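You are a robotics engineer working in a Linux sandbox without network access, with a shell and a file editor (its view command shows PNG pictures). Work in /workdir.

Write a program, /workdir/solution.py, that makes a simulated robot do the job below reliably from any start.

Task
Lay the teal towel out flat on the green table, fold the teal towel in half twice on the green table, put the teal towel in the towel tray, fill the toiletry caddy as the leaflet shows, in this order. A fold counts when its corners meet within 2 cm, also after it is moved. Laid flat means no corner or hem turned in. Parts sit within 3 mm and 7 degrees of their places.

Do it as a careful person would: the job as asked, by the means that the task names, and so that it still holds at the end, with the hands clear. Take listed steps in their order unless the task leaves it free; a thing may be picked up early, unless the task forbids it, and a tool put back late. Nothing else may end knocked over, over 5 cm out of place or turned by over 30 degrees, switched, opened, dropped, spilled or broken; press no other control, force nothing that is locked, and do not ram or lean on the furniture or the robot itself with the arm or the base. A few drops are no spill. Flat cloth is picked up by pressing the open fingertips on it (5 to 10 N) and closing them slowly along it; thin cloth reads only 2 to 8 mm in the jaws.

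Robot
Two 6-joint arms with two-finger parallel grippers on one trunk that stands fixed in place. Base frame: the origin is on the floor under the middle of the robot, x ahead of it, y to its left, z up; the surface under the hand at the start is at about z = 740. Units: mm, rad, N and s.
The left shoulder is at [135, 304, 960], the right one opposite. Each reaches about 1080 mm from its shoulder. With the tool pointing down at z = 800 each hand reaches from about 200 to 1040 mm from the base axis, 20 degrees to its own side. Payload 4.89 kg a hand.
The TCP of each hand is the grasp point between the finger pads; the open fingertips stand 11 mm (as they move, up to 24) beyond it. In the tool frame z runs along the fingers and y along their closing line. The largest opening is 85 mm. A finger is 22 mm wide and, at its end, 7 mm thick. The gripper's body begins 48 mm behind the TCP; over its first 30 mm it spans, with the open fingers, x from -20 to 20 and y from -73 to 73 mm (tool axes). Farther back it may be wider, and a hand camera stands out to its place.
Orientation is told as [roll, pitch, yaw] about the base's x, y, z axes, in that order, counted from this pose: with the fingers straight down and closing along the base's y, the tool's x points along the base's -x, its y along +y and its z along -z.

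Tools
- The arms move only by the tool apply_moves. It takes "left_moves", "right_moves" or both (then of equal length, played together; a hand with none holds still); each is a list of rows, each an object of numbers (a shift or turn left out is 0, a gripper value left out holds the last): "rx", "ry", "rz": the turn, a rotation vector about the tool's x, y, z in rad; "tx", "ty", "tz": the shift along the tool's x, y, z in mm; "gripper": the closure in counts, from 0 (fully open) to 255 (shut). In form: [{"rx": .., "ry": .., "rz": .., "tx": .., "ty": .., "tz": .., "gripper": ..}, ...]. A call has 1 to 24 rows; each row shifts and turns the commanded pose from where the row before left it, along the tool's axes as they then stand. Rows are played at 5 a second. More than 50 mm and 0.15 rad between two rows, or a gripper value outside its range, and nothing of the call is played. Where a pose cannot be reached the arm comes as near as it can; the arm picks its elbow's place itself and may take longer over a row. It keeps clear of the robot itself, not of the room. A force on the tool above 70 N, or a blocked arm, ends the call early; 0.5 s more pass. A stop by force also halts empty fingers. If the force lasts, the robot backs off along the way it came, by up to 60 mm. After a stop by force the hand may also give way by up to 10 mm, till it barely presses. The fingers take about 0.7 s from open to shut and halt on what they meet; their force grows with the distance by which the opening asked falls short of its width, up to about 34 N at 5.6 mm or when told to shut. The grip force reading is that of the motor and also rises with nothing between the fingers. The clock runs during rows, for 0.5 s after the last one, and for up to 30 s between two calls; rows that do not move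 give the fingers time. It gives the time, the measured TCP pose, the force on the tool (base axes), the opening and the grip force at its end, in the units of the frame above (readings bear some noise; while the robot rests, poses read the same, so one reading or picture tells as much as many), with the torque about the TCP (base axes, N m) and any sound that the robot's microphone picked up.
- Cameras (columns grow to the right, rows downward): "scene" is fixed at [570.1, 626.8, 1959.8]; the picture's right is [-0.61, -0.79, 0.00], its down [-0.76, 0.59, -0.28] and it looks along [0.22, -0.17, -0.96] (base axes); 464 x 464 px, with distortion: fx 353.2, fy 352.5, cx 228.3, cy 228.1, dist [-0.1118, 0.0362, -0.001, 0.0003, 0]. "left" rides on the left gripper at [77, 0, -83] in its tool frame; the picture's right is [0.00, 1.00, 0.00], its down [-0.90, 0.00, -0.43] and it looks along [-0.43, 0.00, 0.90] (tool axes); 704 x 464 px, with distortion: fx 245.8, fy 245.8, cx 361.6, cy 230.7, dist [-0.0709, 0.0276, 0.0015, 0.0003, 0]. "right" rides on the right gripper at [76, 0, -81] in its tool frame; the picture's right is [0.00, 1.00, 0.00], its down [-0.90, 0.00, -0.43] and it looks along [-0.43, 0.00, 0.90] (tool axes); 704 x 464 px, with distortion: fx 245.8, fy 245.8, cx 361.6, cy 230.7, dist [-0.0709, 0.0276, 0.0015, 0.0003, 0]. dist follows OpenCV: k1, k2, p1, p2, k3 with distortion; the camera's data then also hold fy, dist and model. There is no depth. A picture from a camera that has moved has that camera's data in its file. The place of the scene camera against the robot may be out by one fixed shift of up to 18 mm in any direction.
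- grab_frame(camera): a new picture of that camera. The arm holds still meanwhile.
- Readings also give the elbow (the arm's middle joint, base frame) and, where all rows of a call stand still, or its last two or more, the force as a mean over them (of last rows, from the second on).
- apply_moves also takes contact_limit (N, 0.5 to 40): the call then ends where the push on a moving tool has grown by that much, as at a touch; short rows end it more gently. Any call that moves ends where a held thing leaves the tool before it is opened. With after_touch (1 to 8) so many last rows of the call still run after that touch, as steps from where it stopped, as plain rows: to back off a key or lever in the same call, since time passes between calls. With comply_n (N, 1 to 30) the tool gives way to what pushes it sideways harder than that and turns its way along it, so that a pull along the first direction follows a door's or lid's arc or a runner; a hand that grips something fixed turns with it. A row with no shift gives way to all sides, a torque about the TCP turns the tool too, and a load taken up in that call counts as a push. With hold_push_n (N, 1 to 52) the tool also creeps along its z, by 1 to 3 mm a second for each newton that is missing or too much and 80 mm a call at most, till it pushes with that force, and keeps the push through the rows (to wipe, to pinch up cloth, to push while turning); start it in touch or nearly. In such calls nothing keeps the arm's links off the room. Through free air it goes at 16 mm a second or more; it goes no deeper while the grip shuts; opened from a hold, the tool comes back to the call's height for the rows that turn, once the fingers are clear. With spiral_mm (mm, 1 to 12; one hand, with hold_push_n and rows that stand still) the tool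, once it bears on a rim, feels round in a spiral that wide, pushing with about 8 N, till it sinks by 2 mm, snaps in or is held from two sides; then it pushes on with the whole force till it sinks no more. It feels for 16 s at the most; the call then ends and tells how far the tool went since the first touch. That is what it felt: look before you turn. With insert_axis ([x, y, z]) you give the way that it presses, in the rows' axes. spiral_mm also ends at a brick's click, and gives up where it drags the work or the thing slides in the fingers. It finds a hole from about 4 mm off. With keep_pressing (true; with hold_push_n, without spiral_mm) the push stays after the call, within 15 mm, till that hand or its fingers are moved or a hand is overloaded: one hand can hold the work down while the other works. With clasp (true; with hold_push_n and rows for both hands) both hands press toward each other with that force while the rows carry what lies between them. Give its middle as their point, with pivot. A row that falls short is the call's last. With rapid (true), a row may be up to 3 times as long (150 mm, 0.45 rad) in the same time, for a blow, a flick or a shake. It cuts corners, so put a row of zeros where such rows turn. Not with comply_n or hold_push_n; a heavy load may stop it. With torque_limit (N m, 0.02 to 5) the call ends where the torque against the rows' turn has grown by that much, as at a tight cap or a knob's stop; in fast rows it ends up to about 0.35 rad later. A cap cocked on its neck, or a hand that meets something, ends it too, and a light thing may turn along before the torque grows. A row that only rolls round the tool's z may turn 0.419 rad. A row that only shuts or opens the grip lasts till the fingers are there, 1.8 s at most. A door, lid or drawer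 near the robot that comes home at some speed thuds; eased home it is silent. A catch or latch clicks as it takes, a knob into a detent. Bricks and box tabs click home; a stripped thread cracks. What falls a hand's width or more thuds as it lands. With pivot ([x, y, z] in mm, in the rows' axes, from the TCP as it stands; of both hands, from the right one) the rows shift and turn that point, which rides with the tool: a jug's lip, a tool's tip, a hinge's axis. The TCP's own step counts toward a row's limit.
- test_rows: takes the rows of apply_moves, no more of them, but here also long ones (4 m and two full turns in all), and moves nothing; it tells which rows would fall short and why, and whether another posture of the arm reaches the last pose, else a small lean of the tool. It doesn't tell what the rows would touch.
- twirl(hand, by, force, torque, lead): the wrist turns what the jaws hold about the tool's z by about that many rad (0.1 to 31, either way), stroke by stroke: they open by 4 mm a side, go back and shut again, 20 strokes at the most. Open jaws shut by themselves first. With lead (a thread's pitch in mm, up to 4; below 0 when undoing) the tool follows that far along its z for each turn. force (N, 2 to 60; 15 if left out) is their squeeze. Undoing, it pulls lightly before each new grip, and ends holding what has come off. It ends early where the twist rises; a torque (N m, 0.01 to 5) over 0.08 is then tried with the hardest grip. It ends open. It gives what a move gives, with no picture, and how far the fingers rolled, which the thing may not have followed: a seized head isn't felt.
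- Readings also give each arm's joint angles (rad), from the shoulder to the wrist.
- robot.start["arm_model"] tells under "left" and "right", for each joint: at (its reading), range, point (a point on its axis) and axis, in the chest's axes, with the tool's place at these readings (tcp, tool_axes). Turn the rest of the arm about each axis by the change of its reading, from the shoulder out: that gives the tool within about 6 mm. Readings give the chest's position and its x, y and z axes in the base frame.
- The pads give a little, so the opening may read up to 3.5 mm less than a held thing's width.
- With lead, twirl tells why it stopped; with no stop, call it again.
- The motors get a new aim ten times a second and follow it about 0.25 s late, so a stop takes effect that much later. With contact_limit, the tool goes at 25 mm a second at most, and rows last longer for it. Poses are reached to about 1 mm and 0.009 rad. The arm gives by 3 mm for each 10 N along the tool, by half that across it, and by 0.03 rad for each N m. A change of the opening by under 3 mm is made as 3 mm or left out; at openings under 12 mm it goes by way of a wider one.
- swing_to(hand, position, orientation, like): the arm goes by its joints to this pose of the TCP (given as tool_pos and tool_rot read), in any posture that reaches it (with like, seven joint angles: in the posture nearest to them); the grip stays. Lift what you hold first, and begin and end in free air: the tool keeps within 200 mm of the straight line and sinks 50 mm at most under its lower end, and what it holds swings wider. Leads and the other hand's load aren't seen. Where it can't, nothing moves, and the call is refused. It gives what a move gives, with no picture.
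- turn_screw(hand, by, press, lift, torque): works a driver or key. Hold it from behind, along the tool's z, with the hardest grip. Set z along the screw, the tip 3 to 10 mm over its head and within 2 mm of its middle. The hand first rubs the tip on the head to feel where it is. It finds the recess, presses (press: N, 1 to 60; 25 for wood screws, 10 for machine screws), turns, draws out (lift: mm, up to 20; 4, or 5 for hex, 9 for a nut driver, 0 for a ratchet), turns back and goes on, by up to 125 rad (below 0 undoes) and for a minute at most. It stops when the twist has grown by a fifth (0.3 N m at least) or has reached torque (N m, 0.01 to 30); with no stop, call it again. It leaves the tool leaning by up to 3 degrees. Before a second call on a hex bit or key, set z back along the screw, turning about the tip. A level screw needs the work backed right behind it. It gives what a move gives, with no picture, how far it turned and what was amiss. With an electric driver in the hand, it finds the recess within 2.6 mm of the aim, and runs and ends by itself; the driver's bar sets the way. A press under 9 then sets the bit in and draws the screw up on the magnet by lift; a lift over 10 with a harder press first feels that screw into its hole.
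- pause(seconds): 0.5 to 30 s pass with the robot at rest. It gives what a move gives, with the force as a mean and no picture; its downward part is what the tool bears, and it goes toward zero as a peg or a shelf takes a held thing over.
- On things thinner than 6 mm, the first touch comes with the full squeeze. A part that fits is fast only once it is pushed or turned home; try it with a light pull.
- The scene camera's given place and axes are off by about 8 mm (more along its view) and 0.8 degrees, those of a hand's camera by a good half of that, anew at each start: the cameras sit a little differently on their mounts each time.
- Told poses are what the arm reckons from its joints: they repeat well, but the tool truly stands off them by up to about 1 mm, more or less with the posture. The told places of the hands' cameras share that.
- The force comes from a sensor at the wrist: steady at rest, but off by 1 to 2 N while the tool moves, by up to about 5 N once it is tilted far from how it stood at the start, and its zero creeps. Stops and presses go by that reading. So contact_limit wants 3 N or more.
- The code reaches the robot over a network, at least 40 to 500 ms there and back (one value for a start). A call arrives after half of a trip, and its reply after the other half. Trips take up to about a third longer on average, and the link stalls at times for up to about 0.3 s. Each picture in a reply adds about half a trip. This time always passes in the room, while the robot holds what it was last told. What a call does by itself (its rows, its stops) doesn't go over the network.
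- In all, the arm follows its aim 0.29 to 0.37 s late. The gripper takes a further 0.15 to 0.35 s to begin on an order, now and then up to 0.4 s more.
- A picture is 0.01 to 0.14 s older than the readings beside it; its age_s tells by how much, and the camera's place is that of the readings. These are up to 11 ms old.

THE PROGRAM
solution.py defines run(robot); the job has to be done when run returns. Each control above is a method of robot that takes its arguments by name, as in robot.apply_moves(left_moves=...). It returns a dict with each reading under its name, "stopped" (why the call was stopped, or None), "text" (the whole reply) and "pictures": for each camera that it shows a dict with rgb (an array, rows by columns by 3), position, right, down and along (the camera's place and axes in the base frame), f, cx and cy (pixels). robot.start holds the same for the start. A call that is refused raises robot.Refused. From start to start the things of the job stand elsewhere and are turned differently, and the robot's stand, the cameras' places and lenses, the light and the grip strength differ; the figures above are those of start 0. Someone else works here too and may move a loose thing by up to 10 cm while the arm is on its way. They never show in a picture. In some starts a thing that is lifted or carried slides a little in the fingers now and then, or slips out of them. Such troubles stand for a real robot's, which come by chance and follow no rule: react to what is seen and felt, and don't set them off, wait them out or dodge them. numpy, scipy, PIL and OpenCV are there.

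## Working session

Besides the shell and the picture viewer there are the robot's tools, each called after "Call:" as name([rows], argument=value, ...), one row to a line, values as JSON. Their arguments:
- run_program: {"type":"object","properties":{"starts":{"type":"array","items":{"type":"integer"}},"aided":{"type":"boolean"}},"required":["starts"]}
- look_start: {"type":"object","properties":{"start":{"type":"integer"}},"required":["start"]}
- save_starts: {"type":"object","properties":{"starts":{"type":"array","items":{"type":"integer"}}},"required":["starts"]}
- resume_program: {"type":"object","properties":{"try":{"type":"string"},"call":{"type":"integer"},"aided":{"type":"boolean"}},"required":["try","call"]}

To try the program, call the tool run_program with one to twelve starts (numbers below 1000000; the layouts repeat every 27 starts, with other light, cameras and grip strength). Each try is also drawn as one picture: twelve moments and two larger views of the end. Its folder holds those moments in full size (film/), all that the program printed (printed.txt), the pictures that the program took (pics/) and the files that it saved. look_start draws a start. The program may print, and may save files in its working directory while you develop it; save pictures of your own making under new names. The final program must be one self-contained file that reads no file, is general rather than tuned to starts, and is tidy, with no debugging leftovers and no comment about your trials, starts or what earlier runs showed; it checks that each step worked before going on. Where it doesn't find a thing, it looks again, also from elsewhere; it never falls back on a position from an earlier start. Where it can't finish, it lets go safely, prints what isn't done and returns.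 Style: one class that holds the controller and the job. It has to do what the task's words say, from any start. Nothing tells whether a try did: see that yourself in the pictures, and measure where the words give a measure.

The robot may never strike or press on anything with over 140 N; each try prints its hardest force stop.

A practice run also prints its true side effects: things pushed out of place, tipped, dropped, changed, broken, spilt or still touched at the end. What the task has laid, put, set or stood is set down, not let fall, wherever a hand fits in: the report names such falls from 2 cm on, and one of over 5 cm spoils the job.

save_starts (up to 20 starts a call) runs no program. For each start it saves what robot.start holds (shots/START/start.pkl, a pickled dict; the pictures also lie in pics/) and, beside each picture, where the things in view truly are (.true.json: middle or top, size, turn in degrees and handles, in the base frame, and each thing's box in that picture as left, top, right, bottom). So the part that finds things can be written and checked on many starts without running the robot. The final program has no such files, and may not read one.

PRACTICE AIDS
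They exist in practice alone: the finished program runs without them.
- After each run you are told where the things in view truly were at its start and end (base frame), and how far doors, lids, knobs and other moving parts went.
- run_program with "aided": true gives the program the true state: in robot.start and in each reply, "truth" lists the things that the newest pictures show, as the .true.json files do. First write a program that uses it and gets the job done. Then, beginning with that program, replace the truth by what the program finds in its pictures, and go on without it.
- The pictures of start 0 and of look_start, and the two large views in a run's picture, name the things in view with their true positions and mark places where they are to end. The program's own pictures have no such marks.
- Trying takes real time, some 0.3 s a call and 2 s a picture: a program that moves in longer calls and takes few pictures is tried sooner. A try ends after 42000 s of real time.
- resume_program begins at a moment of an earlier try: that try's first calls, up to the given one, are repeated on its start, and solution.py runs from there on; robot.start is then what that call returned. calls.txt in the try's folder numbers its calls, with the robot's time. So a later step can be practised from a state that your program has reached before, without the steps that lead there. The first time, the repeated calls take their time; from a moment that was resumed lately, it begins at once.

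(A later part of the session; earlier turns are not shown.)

```bash
cd /workdir; wc -l src/*.py dev/*.py; cat src/00_head.py src/10_motion.py
```

```text
   329 src/00_head.py
    71 src/10_motion.py
   149 src/20_see.py
   475 src/30_towel.py
    40 src/35_job.py
   309 src/40_caddy.py
     4 src/90_run.py
   131 dev/base.py
    32 dev/e1.py
    49 dev/e10.py
    41 dev/e11.py
    42 dev/e12.py
    62 dev/e13.py
    71 dev/e14.py
    31 dev/e15.py
    57 dev/e16.py
    38 dev/e17.py
    25 dev/e18.py
    22 dev/e19.py
    25 dev/e2.py
    27 dev/e3.py
    14 dev/e4.py
    29 dev/e5.py
    24 dev/e6.py
    33 dev/e7.py
    10 dev/e8.py
    31 dev/e9.py
    26 dev/lab1.py
    17 dev/lab2.py
    19 dev/labels.py
    12 dev/lane.py
    19 dev/lay.py
    24 dev/lay2.py
    10 dev/layouts.py
     6 dev/leaf.py
    16 dev/leaf2.py
    13 dev/map.py
    14 dev/mk.py
    67 dev/mock.py
    12 dev/mont.py
    19 dev/ortho.py
    14 dev/r1.py
     4 dev/r2.py
    11 dev/r3.py
     9 dev/r4.py
    11 dev/reachtab.py
    14 dev/t1.py
    50 dev/tail1.py
    73 dev/tail2.py
    19 dev/tailt.py
    10 dev/tailv.py
    16 dev/tray2.py
     9 dev/traytab.py
   121 dev/v1.py
    30 dev/v2.py
    23 dev/v3.py
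    51 dev/v4.py
    14 dev/v5.py
    19 dev/vis.py
  2943 total
"""Lay a towel flat, fold it twice, put it in its tray and fill a toiletry caddy.

Lengths are in mm and angles in rad. Towel work is planned in table coordinates (u, v):
u runs along the near edge toward the tray, v runs into the table from that edge.
"""
import itertools
import math
from collections import namedtuple

import cv2
import numpy as np
from scipy import ndimage, optimize
from scipy.spatial.transform import Rotation

PI = math.pi
UP = np.array([0.0, 0.0, 1.0])

# Robot
HANDS = ('left', 'right')
TOOL_DOWN = np.diag([-1.0, 1.0, -1.0])
ARM_BASE = {'left': np.array([60.0, 420.0, 960.0]), 'right': np.array([60.0, -420.0, 960.0])}
MAX_STRETCH = 812.0
MAX_WRIST = 2.9
TIP = 24.0

# Colours as log(R/G), log(B/G), log(G), each relative to the table top
PALETTE = {
    'table': (0, 0, -.1), 'teal': (-.39, .11, -.4), 'board': (.23, -.11, -.1), 'wood': (.33, -.28, 0),
    'dark wood': (.38, -.38, -.8), 'white': (.12, .1, .3), 'grey': (.1, .05, -.5), 'green': (-.27, -.24, -.45),
    'pink': (.53, .22, -.3), 'blue': (-.33, .5, -.5), 'orange': (.6, -.62, -.3), 'lavender': (.24, .38, 0),
    'yellow': (.27, -1, .1), 'terracotta': (.52, -.15, -.25), 'brown': (.41, -.13, -.68)}

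# Towel and tray
TOWEL_WIDTH = 295.0
TOWEL_LENGTH = 410.0
LAYER = 5.0
INSET = 16.0
OVERHANG = 27.0
FOLDED_SIZES = {1: (300.0, 205.0), 2: (208.0, 153.0)}
WHOLE_LANE = (-20, 230), 420, 1
TRAY_INSIDE = (228.0, 288.0)
TRAY_HEIGHT = 28.0
MAP_PITCH = 1.5
MAP = np.stack(np.meshgrid(np.arange(-360, 640, MAP_PITCH), np.arange(-90, 600, MAP_PITCH)), -1)

# inward: the direction that halves the corner; flaw: how far it is from a sharp right angle between straight edges
Corner = namedtuple('Corner', 'point inward flaw')
Shape = namedtuple('Shape', 'line corners area')

# Caddy: x runs from the leaflet's left to its right, y from front to back
BOARD_HEIGHT = 9.0
CADDY_SIZE = (200.0, 122.0)
CADDY_HEIGHT = 20.0
POCKET_DEPTH = 10.0
POCKET_PLAY = 1.2
BOTTLE_WIDTH = 30.0
BOTTLE_BODY = 62.0
LABEL_HALF_ANGLE = 1.34

# top: diameter or sides of the top face; foot: the same of what enters a pocket;
# hold: how far the fingertips reach down from the top; seat: height of the foot over the pocket's floor
Part = namedtuple('Part', 'name colour top foot height hold place seat')
PARTS = (
    Part('shampoo', 'green', (22,), (30,), 77, 12, (-72, 35), 0),
    Part('conditioner', 'pink', (22,), (30,), 77, 12, (-24, 35), 0),
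    Part('shower gel', 'blue', (22,), (30,), 77, 12, (24, 35), 0),
    Part('body lotion', 'orange', (22,), (30,), 77, 12, (72, 35), 0),
    Part('lip balm tin', 'yellow', (34,), (34,), 23, 8, (72, -27), 0),
    Part('cotton bud pot', 'terracotta', (40,), (40,), 50, 18, (14, -27), 0),
    Part('soap dish', 'white', (58, 46), (58, 46), 20, 6.5, (-60, -27), 0),
    Part('pot lid', 'brown', (42,), None, 17, 7, (14, -27), 43),
    Part('soap', 'lavender', (44, 32), None, 15.5, 4.5, (-60, -27), 12.5))
BOTTLES = PARTS[:4]


# ---------------------------------------------------------------- geometry

def wrap(angle, period=2 * PI):
    return (angle + period / 2) % period - period / 2


def unit(angle):
    return np.stack([np.cos(angle), np.sin(angle)], -1)


def bearing(vector):
    return math.atan2(vector[1], vector[0])


def norm(vectors):
    return np.linalg.norm(vectors, axis=-1)


def turned(points, angle):
    cos, sin = math.cos(angle), math.sin(angle)
    return np.asarray(points, float) @ np.array([[cos, sin], [-sin, cos]])


def placed(spot, points):
    """Points given in the axes of a spot (x, y, turn), in the axes that the spot is given in."""
    return spot[:2] + turned(points, spot[2])


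def raised(points, z):
    points = np.asarray(points, float)
    return np.concatenate([points, np.broadcast_to(z, points.shape[:-1])[..., None]], -1)


def grid(centre, half, pitch):
    steps = np.arange(-half, half + pitch / 2, pitch)
    return np.stack(np.meshgrid(steps, steps), -1) + centre


def outline(size, count=32):
    """Points and outward normals of a circle (one size) or a rectangle (two), about the origin."""
    if len(size) == 1:
        normals = unit(np.arange(count) * 2 * PI / count)
        return normals * size[0] / 2, normals
    normals = np.repeat(unit(np.arange(4) * PI / 2), count // 4, 0)
    sideways = np.tile(np.linspace(-.7, .7, count // 4), 4)[:, None] * turned(normals, PI / 2)
    return (normals + sideways) * size / 2, normals


def outside(points, size):
    """How far points lie outside a circle or rectangle about the origin; negative within."""
    if len(size) == 1:
        return norm(points) - size[0] / 2
    return (np.abs(points) - np.divide(size, 2)).max(-1)


def fingertip(opening):
    """How far the fingertips stand beyond the TCP."""
    return np.interp(opening, (23, 44, 58, 85), (24.3, 22.4, 19.8, 11.4))


def attitude(yaw, lean=(0, 0)):
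    """Tool axes for a yaw and a lean (a level vector: where the fingers tilt to, and by how much)."""
    turn = Rotation.from_rotvec([lean[1], -lean[0], 0]) * Rotation.from_rotvec([0, 0, yaw])
    return turn.as_matrix() @ TOOL_DOWN


def posture(hand, position, axes):
    """Stretch of the arm, the bearing of its first joint and the turn of its last one for a tool pose."""
    wrist = position - 242 * axes[:, 2] - ARM_BASE[hand]
    radius = math.sqrt(max(wrist[0] ** 2 + wrist[1] ** 2 - 134 ** 2, 1))
    swing = bearing(wrist) + math.atan2(134, radius) * (1 if hand == 'left' else -1)
    ahead = raised(unit(swing), 0)
    link = np.cross(axes[:, 2], np.cross(UP, ahead))
    link /= norm(link)
    turn = math.atan2(np.cross(link, axes[:, 0]) @ axes[:, 2], -link @ axes[:, 0])
    return math.hypot(radius - 100 * link @ ahead, wrist[2] - 100 * link[2]), swing, turn


def coordinates(hand, position, axes):
    """A pose as position, yaw and lean, the yaw unwrapped so that blending stays in the wrist's range."""
    level = norm(axes[:2, 2])
    lean = axes[:2, 2] * math.atan2(level, -axes[2, 2]) / max(level, 1e-9)
    spin = (attitude(0, lean) @ TOOL_DOWN).T @ axes @ TOOL_DOWN
    yaw = sum(posture(hand, position, axes)[1:])
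    return np.r_[position, yaw + wrap(bearing(spin[:, 0]) - yaw), lean]


def azimuth(hand, point):
    return bearing(point[:2] - ARM_BASE[hand][:2])


def distance(hand, point):
    return norm(point[..., :2] - ARM_BASE[hand][:2])


def within_reach(hand, position, axes):
    """The pose, drawn toward the arm's base as far as the arm's length asks."""
    while posture(hand, position, axes)[0] > MAX_STRETCH + 2 and distance(hand, position) > 300:
        position = position - raised(2 * unit(azimuth(hand, position)), 0)
    return position, axes


def aim(hand, tip, yaw, toward, lean=0.0):
    """The pose with the fingertips at a point that leans toward a bearing no more than it has to."""
    for lean in np.arange(lean, max(lean + .01, 1.3), .02):
        axes = attitude(yaw, lean * unit(toward))
        position = tip - TIP * axes[:, 2]
        if posture(hand, position, axes)[0] < MAX_STRETCH:
            break
    return position, axes


def outward(hand, tip, lean=0.0, roll=0.0):
    """The pose that reaches farthest: leaning away from the arm's base, the camera on top unless rolled."""
    for aside in np.arange(.08, .5, .02):
        toward = azimuth(hand, tip) + (-aside if hand == 'left' else aside)
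        pose = aim(hand, tip, toward + PI + roll, toward, lean)
        if abs(posture(hand, *pose)[2]) < MAX_WRIST + .04:
            break
    return pose


# ---------------------------------------------------------------- pictures

def remounted(view, error):
    """The view with its camera shifted and turned by a mount error, in the camera's own axes."""
    position, axes = view['told']
    return dict(view, position=position + error[:3] @ axes, axes=Rotation.from_rotvec(error[3:]).as_matrix() @ axes)


def project(view, points):
    local = (points - view['position']) @ view['axes'].T
    depth = np.maximum(local[..., 2], 1e-3)
    x, y = local[..., 0] / depth, local[..., 1] / depth
    k1, k2, p1, p2, k3 = view['dist']
    r2 = x * x + y * y
    gain = 1 + k1 * r2 + k2 * r2 ** 2 + k3 * r2 ** 3
    pixels = np.stack([view['cx'] + view['f'] * (x * gain + 2 * p1 * x * y + p2 * (r2 + 2 * x * x)),
                       view['cy'] + view['fy'] * (y * gain + 2 * p2 * x * y + p1 * (r2 + 2 * y * y))], -1)
    return np.where(r2[..., None] < 4, pixels, -1e4)


def sample(view, image, points):
    """An image's values where points (rows by columns by 3) appear; NaN where they are out of sight."""
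    return cv2.remap(image, project(view, points).astype(np.float32), None, cv2.INTER_LINEAR,
                     borderMode=cv2.BORDER_CONSTANT, borderValue=(np.nan,) * 4)


def share(views, colours, points):
    """In what share of the views that see them the points have one of these colours."""
    wanted = [list(PALETTE).index(colour) for colour in colours]
    seen = np.array([sample(view, np.where(view['hidden'], np.nan, np.isin(view['label'], wanted)).astype(np.float32),
                            points) for view in views])
    return np.nansum(seen, 0) / np.maximum(np.isfinite(seen).sum(0), 1)


def find_edges(view, points, normals, reach, rising):
    """Search across an outline for its edge; gives which points have one, its pixels and its pixel normals."""
    steps = np.arange(-reach - .5, reach + .6, .25)
    profiles = sample(view, view['contrast'], points[:, None] + steps[:, None] * normals[:, None])
    slopes = ndimage.gaussian_filter1d(np.nan_to_num(profiles), 2, axis=1, order=1, mode='nearest') * 4
    strength = slopes[..., 0] if rising else norm(slopes)
    rows, best = np.arange(len(points)), strength[:, 2:-2].argmax(1) + 2
    before, peak, after = (strength[rows, best + shift] for shift in (-1, 0, 1))
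    found = np.isfinite(profiles).all((1, 2)) & (peak >= np.maximum(before, after)) & (peak > (2 if rising else 5))
    offsets = steps[best] + .125 * np.clip((before - after) / (before - 2 * peak + after - 1e-9), -1, 1)
    edge = (points + offsets[:, None] * normals)[found]
    pixels = project(view, edge)
    across = turned(project(view, edge + .1 * np.cross(normals[found], UP)) - pixels, PI / 2)
    return found, pixels, across / norm(across)[:, None]


def fit_outline(views, model, guess, slack, reaches, rising=False, far_side=False, mount=False):
    """Fit model(parameters) -> (points, normals) to the edges in the views.

    slack holds each parameter's expected spread about the guess. With mount, the last six parameters
    are the camera's mount error. Gives the parameters and the share of the outline that agrees.
    """
    def cameras(x):
        return [remounted(view, x[-6:]) for view in views] if mount else views

    def misses(x):
        points = model(x)[0]
        return np.concatenate([((project(view, points[used]) - pixels) * across).sum(1)
                               for view, (used, pixels, across) in zip(cameras(x), edges)])

    fitted = guess = np.array(guess, float)
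    for reach in reaches:
        points, normals = model(fitted)
        edges, sought = [], 0
        for view in cameras(fitted):
            sight = points - view['position']
            facing = (sight * normals).sum(1) > -.08 * norm(sight) if far_side else np.ones(len(points), bool)
            used = np.flatnonzero(facing & np.isfinite(sample(view, view['contrast'], points[None])[0, :, 0]))
            if len(used):
                found, pixels, across = find_edges(view, points[used], normals[used], reach, rising)
                edges.append((used[found], pixels, across))
            else:
                edges.append((used, np.zeros((0, 2)), np.zeros((0, 2))))
            sought += len(used)
        fitted = optimize.least_squares(lambda x: np.r_[misses(x), (x - guess) / slack * .3], fitted, x_scale=slack,
                                        loss='cauchy', f_scale=reach / 3).x
    return fitted, (np.abs(misses(fitted)) < .7).sum() / max(sought, 24)


def flat_model(points, normals):
    """Model of a level outline with the parameters x, y, z, yaw."""
    return lambda x: (raised(turned(points, x[3]) + x[:2], x[2]), raised(turned(normals, x[3]), 0))


def match(area, size, pitch):
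    """For each cell, how well an area fills a circle or rectangle there and ends around it, and at what yaw."""
    cells = grid(0, pitch * math.ceil((norm(size) / 2 + 7) / pitch), pitch)
    yaws = np.arange(0, PI, PI / 24) if len(size) == 2 else [0.0]
    scores = []
    for yaw in yaws:
        gap = outside(turned(cells, -yaw), size)
        within, around = gap < -1, (gap > 1.5) & (gap < 6)
        scores.append(cv2.filter2D(area, -1, within / within.sum() - around / around.sum(), borderType=cv2.BORDER_CONSTANT))
    return np.max(scores, 0), np.asarray(yaws)[np.argmax(scores, 0)]


def largest(mask):
    labels, count = ndimage.label(mask)
    return labels == np.bincount(labels[mask]).argmax() if count else mask


def straight_line(points):
    """A point on the line through some points, its direction from the first to the last, and their scatter."""
    centre = points.mean(0)
    _, spread, axes = np.linalg.svd(points - centre, full_matrices=False)
    return centre, axes[0] * np.sign(axes[0] @ (points[-1] - points[0])), spread[1] / math.sqrt(len(points))


def trace(mask):
    """The outline, the convex corners and the area of the largest patch in a mask over MAP."""
    mask = largest(ndimage.binary_opening(mask))
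    if mask.sum() < 1500:
        return None
    columns, rows = max(cv2.findContours(mask.astype(np.uint8), cv2.RETR_EXTERNAL, cv2.CHAIN_APPROX_NONE)[0], key=len)[:, 0].T
    line = ndimage.gaussian_filter1d(MAP[rows, columns], 1, axis=0, mode='wrap')
    run = np.cumsum(norm(line - np.roll(line, 1, 0)))
    line = np.stack([np.interp(np.arange(0, run[-1], 2), run, axis, period=run[-1]) for axis in line.T], -1)
    before, after = line - np.roll(line, 9, 0), np.roll(line, -9, 0) - line
    bend = np.arctan2((turned(before, -PI / 2) * after).sum(1), (before * after).sum(1))
    corners = []
    for index in np.flatnonzero((bend > .8) & (bend == ndimage.maximum_filter1d(bend, 19, mode='wrap'))):
        (a, along_a, rough_a), (b, along_b, rough_b) = (
            straight_line(line[(index + side * np.arange(4, 24)) % len(line)]) for side in (-1, 1))
        point = a + along_a * np.linalg.lstsq(np.c_[along_a, -along_b], b - a, rcond=None)[0][0]
        blunt = norm(line - point).min()
        flaw = 12 * abs(along_a @ along_b) + 3 * (rough_a + rough_b) + blunt
        corners.append(Corner(point if blunt < 10 else line[index], unit(bearing(along_a + along_b)), flaw))
    return Shape(line, corners, cv2.contourArea(line.astype(np.float32)))


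class Housekeeper:
    """Controls the robot and does the job."""

    def __init__(self, robot):
        self.robot = robot
        self.reading = robot.start
        self.mount = {camera: np.zeros(6) for camera in (*HANDS, 'scene')}
        self.tints = dict.fromkeys(self.mount, (0, np.float32([-.13, -.1, 5.2])))
        self.table_z = 740.0
        self.origin = self.heading = self.board = self.caddy = None
        self.towel_view = WHOLE_LANE
        self.taken = np.zeros(MAP.shape[:2], bool)
        self.last_seen = {}
        self.seated = set()

    # ------------------------------------------------------------ moving

    def pose(self, hand):
        rotation = Rotation.from_euler('xyz', self.reading[hand + '_tool_rot'])
        return np.array(self.reading[hand + '_tool_pos'], float), rotation.as_matrix() @ TOOL_DOWN

    def opening(self, hand):
        return self.reading[hand + '_opening']

    def play(self, rows, **options):
        """Play rows, given by hand; False if a call was stopped."""
        for first in range(0, len(next(iter(rows.values()))), 24):
            moves = {hand + '_moves': rows[hand][first:first + 24] for hand in rows}
            self.reading = self.robot.apply_moves(**moves, **options)
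            if self.reading['stopped']:
                return False
        return True

    def move(self, *stations, step=45.0, opening=None, rest=1, **options):
        """Go through stations, each a dict of hand: (position, axes); False if stopped on the way."""
        rows = {hand: [] for hand in stations[0]}
        at = {hand: self.pose(hand) for hand in rows}
        grip = {} if opening is None else {'gripper': round((85 - opening) * 3)}
        for station in stations:
            legs = {hand: (coordinates(hand, *at[hand]), coordinates(hand, *within_reach(hand, *station[hand]))) for hand in rows}
            count = max(math.ceil(max(norm(b[:3] - a[:3]) / step, norm(b[3:] - a[3:]) / .14, .1)) for a, b in legs.values())
            for hand, (a, b) in legs.items():
                for blend in np.linspace(a, b, count + 1)[1:]:
                    position, axes = at[hand]
                    at[hand] = blend[:3], attitude(blend[3], blend[4:])
                    change = np.r_[(blend[:3] - position) @ axes, Rotation.from_matrix(axes.T @ at[hand][1]).as_rotvec()]
                    rows[hand].append(dict(zip(('tx', 'ty', 'tz', 'rx', 'ry', 'rz'), change.tolist()), **grip))
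        return self.play({hand: rows[hand] + [{}] * rest for hand in rows}, **options)

    def shift(self, hands, offset, **options):
        return self.move({hand: (self.pose(hand)[0] + offset, self.pose(hand)[1]) for hand in hands}, **options)

    def set_fingers(self, hands, opening):
        self.play({hand: [{'gripper': round((85 - opening) * 3)}] for hand in hands})

    def go(self, position, axes, **options):
        return self.move({'left': (position, axes)}, **options)

    def park(self, hand):
        """Raise a hand and take it back beside the robot."""
        position, axes = self.pose(hand)
        home = raised(ARM_BASE[hand][:2] + (380, 100 if hand == 'left' else 0), self.table_z + 330)
        inward = (home - position) * (1, 1, 0) * .1
        self.move({hand: (raised((position + inward)[:2], max(position[2], self.table_z + 220)), axes)},
                  {hand: (home, attitude(0 if hand == 'left' else 1.5))}, opening=85, rest=0)

    def can_turn_to(self, xy, yaw):
        """Whether the left wrist reaches this yaw with the tool upright."""
        return abs(posture('left', raised(xy, 900), attitude(yaw))[2]) < MAX_WRIST
```

```bash
cd /workdir; cat src/20_see.py
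```

```text
    # ------------------------------------------------------------ looking

    def world(self, uv, height=0.0):
        """Base-frame points from table coordinates and a height over the table."""
        return raised(self.origin + turned(np.multiply(uv, (1, -1)), self.heading), self.table_z + np.asarray(height))

    def on_table(self, points):
        return turned(np.asarray(points)[..., :2] - self.origin, -self.heading) * (1, -1)

    def look(self, camera='left', load=None):
        picture = self.robot.grab_frame(camera=camera)['pictures'][camera]
        told = picture['position'], np.array([picture['right'], picture['down'], picture['along']])
        view = remounted(dict(picture, told=told), self.mount[camera])
        view['hidden'] = self.gripper_mask(camera, view, load)
        rgb = cv2.GaussianBlur(picture['rgb'].astype(np.float32), (0, 0), .7)
        tint = np.log(rgb + 6) @ np.float32([[1, 0, 0], [-1, -1, 1], [0, 1, 0]])
        tint -= self.table_tint(camera, view, tint)
        view['label'] = np.argmin([norm((tint - np.float32(colour)) * np.float32([1, 1, .22])) for colour in PALETTE.values()], 0)
        tint[view['hidden']] = rgb[view['hidden']] = np.nan
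        view['tint'] = tint
        view['contrast'] = rgb @ np.float32([[1, .3, 1, 0], [0, .3, -1, -1], [-.5, .3, 0, 1]])
        return view

    def table_tint(self, camera, view, tint):
        """The commonest greenish tint at the table's height, from the camera's widest view so far."""
        seen = sample(view, tint, raised(grid((900, 200), 1100, 30), self.table_z)).reshape(-1, 3)
        seen = seen[(seen[:, 0] + seen[:, 1] < -.07) & (np.abs(seen[:, 0] - seen[:, 1]) < .4) & (seen[:, 2] > 4.6)]
        alike = norm(seen[:, None, :2] - seen[:, :2]) < .035
        if len(seen) and alike.sum(1).max() > self.tints[camera][0]:
            self.tints[camera] = alike.sum(1).max(), np.median(seen[alike[alike.sum(1).argmax()]], 0)
        return self.tints[camera][1]

    def gripper_mask(self, camera, view, load):
        """The pixels of a hand's camera that its own fingers and palm hide, and a part that it holds."""
        mask = np.zeros(view['rgb'].shape[:2], np.uint8)
        if camera in HANDS:
            position, axes = self.pose(camera)
            margin = 2 if self.mount[camera].any() else 8
            inner, tip = self.opening(camera) / 2, fingertip(self.opening(camera))
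            finger = np.array([(inner - margin, tip + margin), (inner + 10 + margin, tip + margin),
                               (inner - margin, tip - 45), (inner + 40 + margin, tip - 46), (85, -62), (25, -62)])
            bodies = [[(x, y, z) for y, z in profile for x in (-12 - margin, 14 + margin)]
                      for profile in (finger, finger * (-1, 1), [(-45, -46), (45, -46), (-45, -62), (45, -62)])]
            if load:
                rim = outline([norm(load.foot or load.top) + 6])[0]
                bodies.append(np.vstack([raised(rim, tip - load.hold + depth) for depth in (-4, load.height + 4)]))
            for body in bodies:
                pixels = project(view, position + body @ axes.T)
                cv2.fillConvexPoly(mask, cv2.convexHull(pixels[pixels[:, 0] > -5e3].astype(np.int32)), 1)
        return mask > 0

    def look_at(self, target, span, turn, lean=0.0, hand='left'):
        """A picture from a hand a span away from a target; turn is the wrist's, lean is away from the camera."""
        yaw = azimuth(hand, target) + (.2 if hand == 'left' else -.2) + turn
        axes = attitude(yaw, -lean * unit(yaw + PI * (abs(turn) < 2)))
        position = target - axes @ (np.array([-.2, 0, .98]) * span + (77, 0, -83))
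        self.move({hand: (position, axes)}, opening=85, rest=2)
        return self.look(hand)

    def find_table(self):
        """Set table coordinates from the scene camera."""
        for _ in range(3):
            for hand in HANDS:
                self.park(hand)
            view = self.look('scene')
            cells = grid((900, 200), 1100, 5)
            tint = sample(view, view['tint'], raised(cells, self.table_z))
            top = largest(ndimage.binary_opening((norm(tint[..., :2]) < .06) & (np.abs(tint[..., 2]) < .6), iterations=2))
            if not top.any():
                continue
            centre, sides, degrees = cv2.minAreaRect(cells[top].astype(np.float32))
            if min(sides) > 500:
                inward = math.radians(degrees + 90 * (sides[0] > sides[1]))
                inward += PI * (unit(inward) @ centre < 0)
                self.heading = wrap(inward + PI / 2)
                self.origin = centre - unit(inward) * min(sides) / 2
                return view
        raise RuntimeError('the table was not found')

    def table_patch(self, view, side):
        """The middle of the wooden thing that stands on one side of the table's near half (+1: toward u)."""
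        cells = grid((side * 330, 310), 300, 5)
        wooden = share([view], ('board', 'wood', 'dark wood', 'orange'), self.world(cells, 10)) > .5
        labels, count = ndimage.label(ndimage.binary_opening(ndimage.binary_closing(wooden, iterations=2), iterations=4))
        if not count:
            return np.array([side * 330.0, 210.0])
        return cells[labels == np.bincount(labels[labels > 0]).argmax()].mean(0)

    # ------------------------------------------------------------ the caddy's place, and the camera's

    def caddy_outline(self):
        """Edges of the caddy's top that are in the open, with normals that point onto the wood."""
        points, normals = outline(CADDY_SIZE, 48)
        edges = [(points, -normals)]
        for part in PARTS:
            if part.foot and part not in self.seated:
                points, normals = outline(np.add(part.foot, POCKET_PLAY))
                edges.append((points + part.place, normals))
        return tuple(np.vstack(column) for column in zip(*edges))

    def search_caddy(self, view):
        """The caddy's rough x, y, z, yaw in one view, wherever and however it stands."""
        top = self.table_z + BOARD_HEIGHT + CADDY_HEIGHT
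        cells = grid(view['position'][:2], 360, 2)
        slopes = np.gradient(sample(view, view['contrast'], raised(cells, top))[..., 0])[::-1]
        slopes = [cv2.GaussianBlur(np.nan_to_num(slope / (np.hypot(*slopes) + 4)), (0, 0), 1) for slope in slopes]
        points, normals = self.caddy_outline()
        best = -1, None
        for yaw in np.arange(-PI, PI, PI / 60):
            columns, rows = np.round(turned(points, yaw) / 2).astype(int).T + 60
            score = 0
            for slope, weights in zip(slopes, turned(normals, yaw).T):
                kernel = np.zeros((121, 121), np.float32)
                np.add.at(kernel, (rows, columns), weights / len(points))
                score = score + cv2.filter2D(slope, -1, kernel, borderType=cv2.BORDER_CONSTANT)
            if score.max() > best[0]:
                best = score.max(), np.r_[cells.reshape(-1, 2)[score.argmax()], top, yaw]
        return best[1]

    def calibrate(self, hand):
        """Look at the caddy from several sides, and fit its place together with the hand camera's mount error."""
        model = flat_model(*self.caddy_outline())
        for offset in ((0, 60), (0, 160), (-120, 60), (0, -40)):
            view = self.look_at(self.world(self.board + offset), 330, PI / 2, hand=hand)
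            caddy, agreement = fit_outline([view], model, self.search_caddy(view), (9, 9, 9, .1), (5, 3, 2), rising=True)
            if agreement < .5:
                continue
            views = [view] + [self.look_at(caddy[:3], 210, turn, lean, hand)
                              for turn, lean in ((2.5, 0), (.5, 0), (.5, .5), (-1.3, .5), (-1.7, 0))]
            fitted, agreement = fit_outline(views, model, np.r_[caddy, np.zeros(6)], (9, 9, 9, .1, 9, 9, 9, .02, .02, .02),
                                            (9, 9, 5, 3, 2, 1.5), rising=True, mount=True)
            if agreement > .6:
                self.caddy, self.mount[hand] = fitted[:4], fitted[4:]
                self.table_z = self.caddy[2] - CADDY_HEIGHT - BOARD_HEIGHT
                return
        raise RuntimeError('the caddy was not found')

    def track_caddy(self, views):
        """Update the caddy's place from views of it; False if it is not to be seen."""
        model = flat_model(*self.caddy_outline())
        for search in (False, True):
            guess = self.search_caddy(views[-1]) if search else self.caddy.copy()
            guess[2] = self.table_z + BOARD_HEIGHT + CADDY_HEIGHT
            fitted, agreement = fit_outline(views, model, guess, (5, 5, .005, .05), (3, 2, 1.2), rising=True)
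            if agreement > .4:
                self.caddy = fitted
                return True
        return False
```

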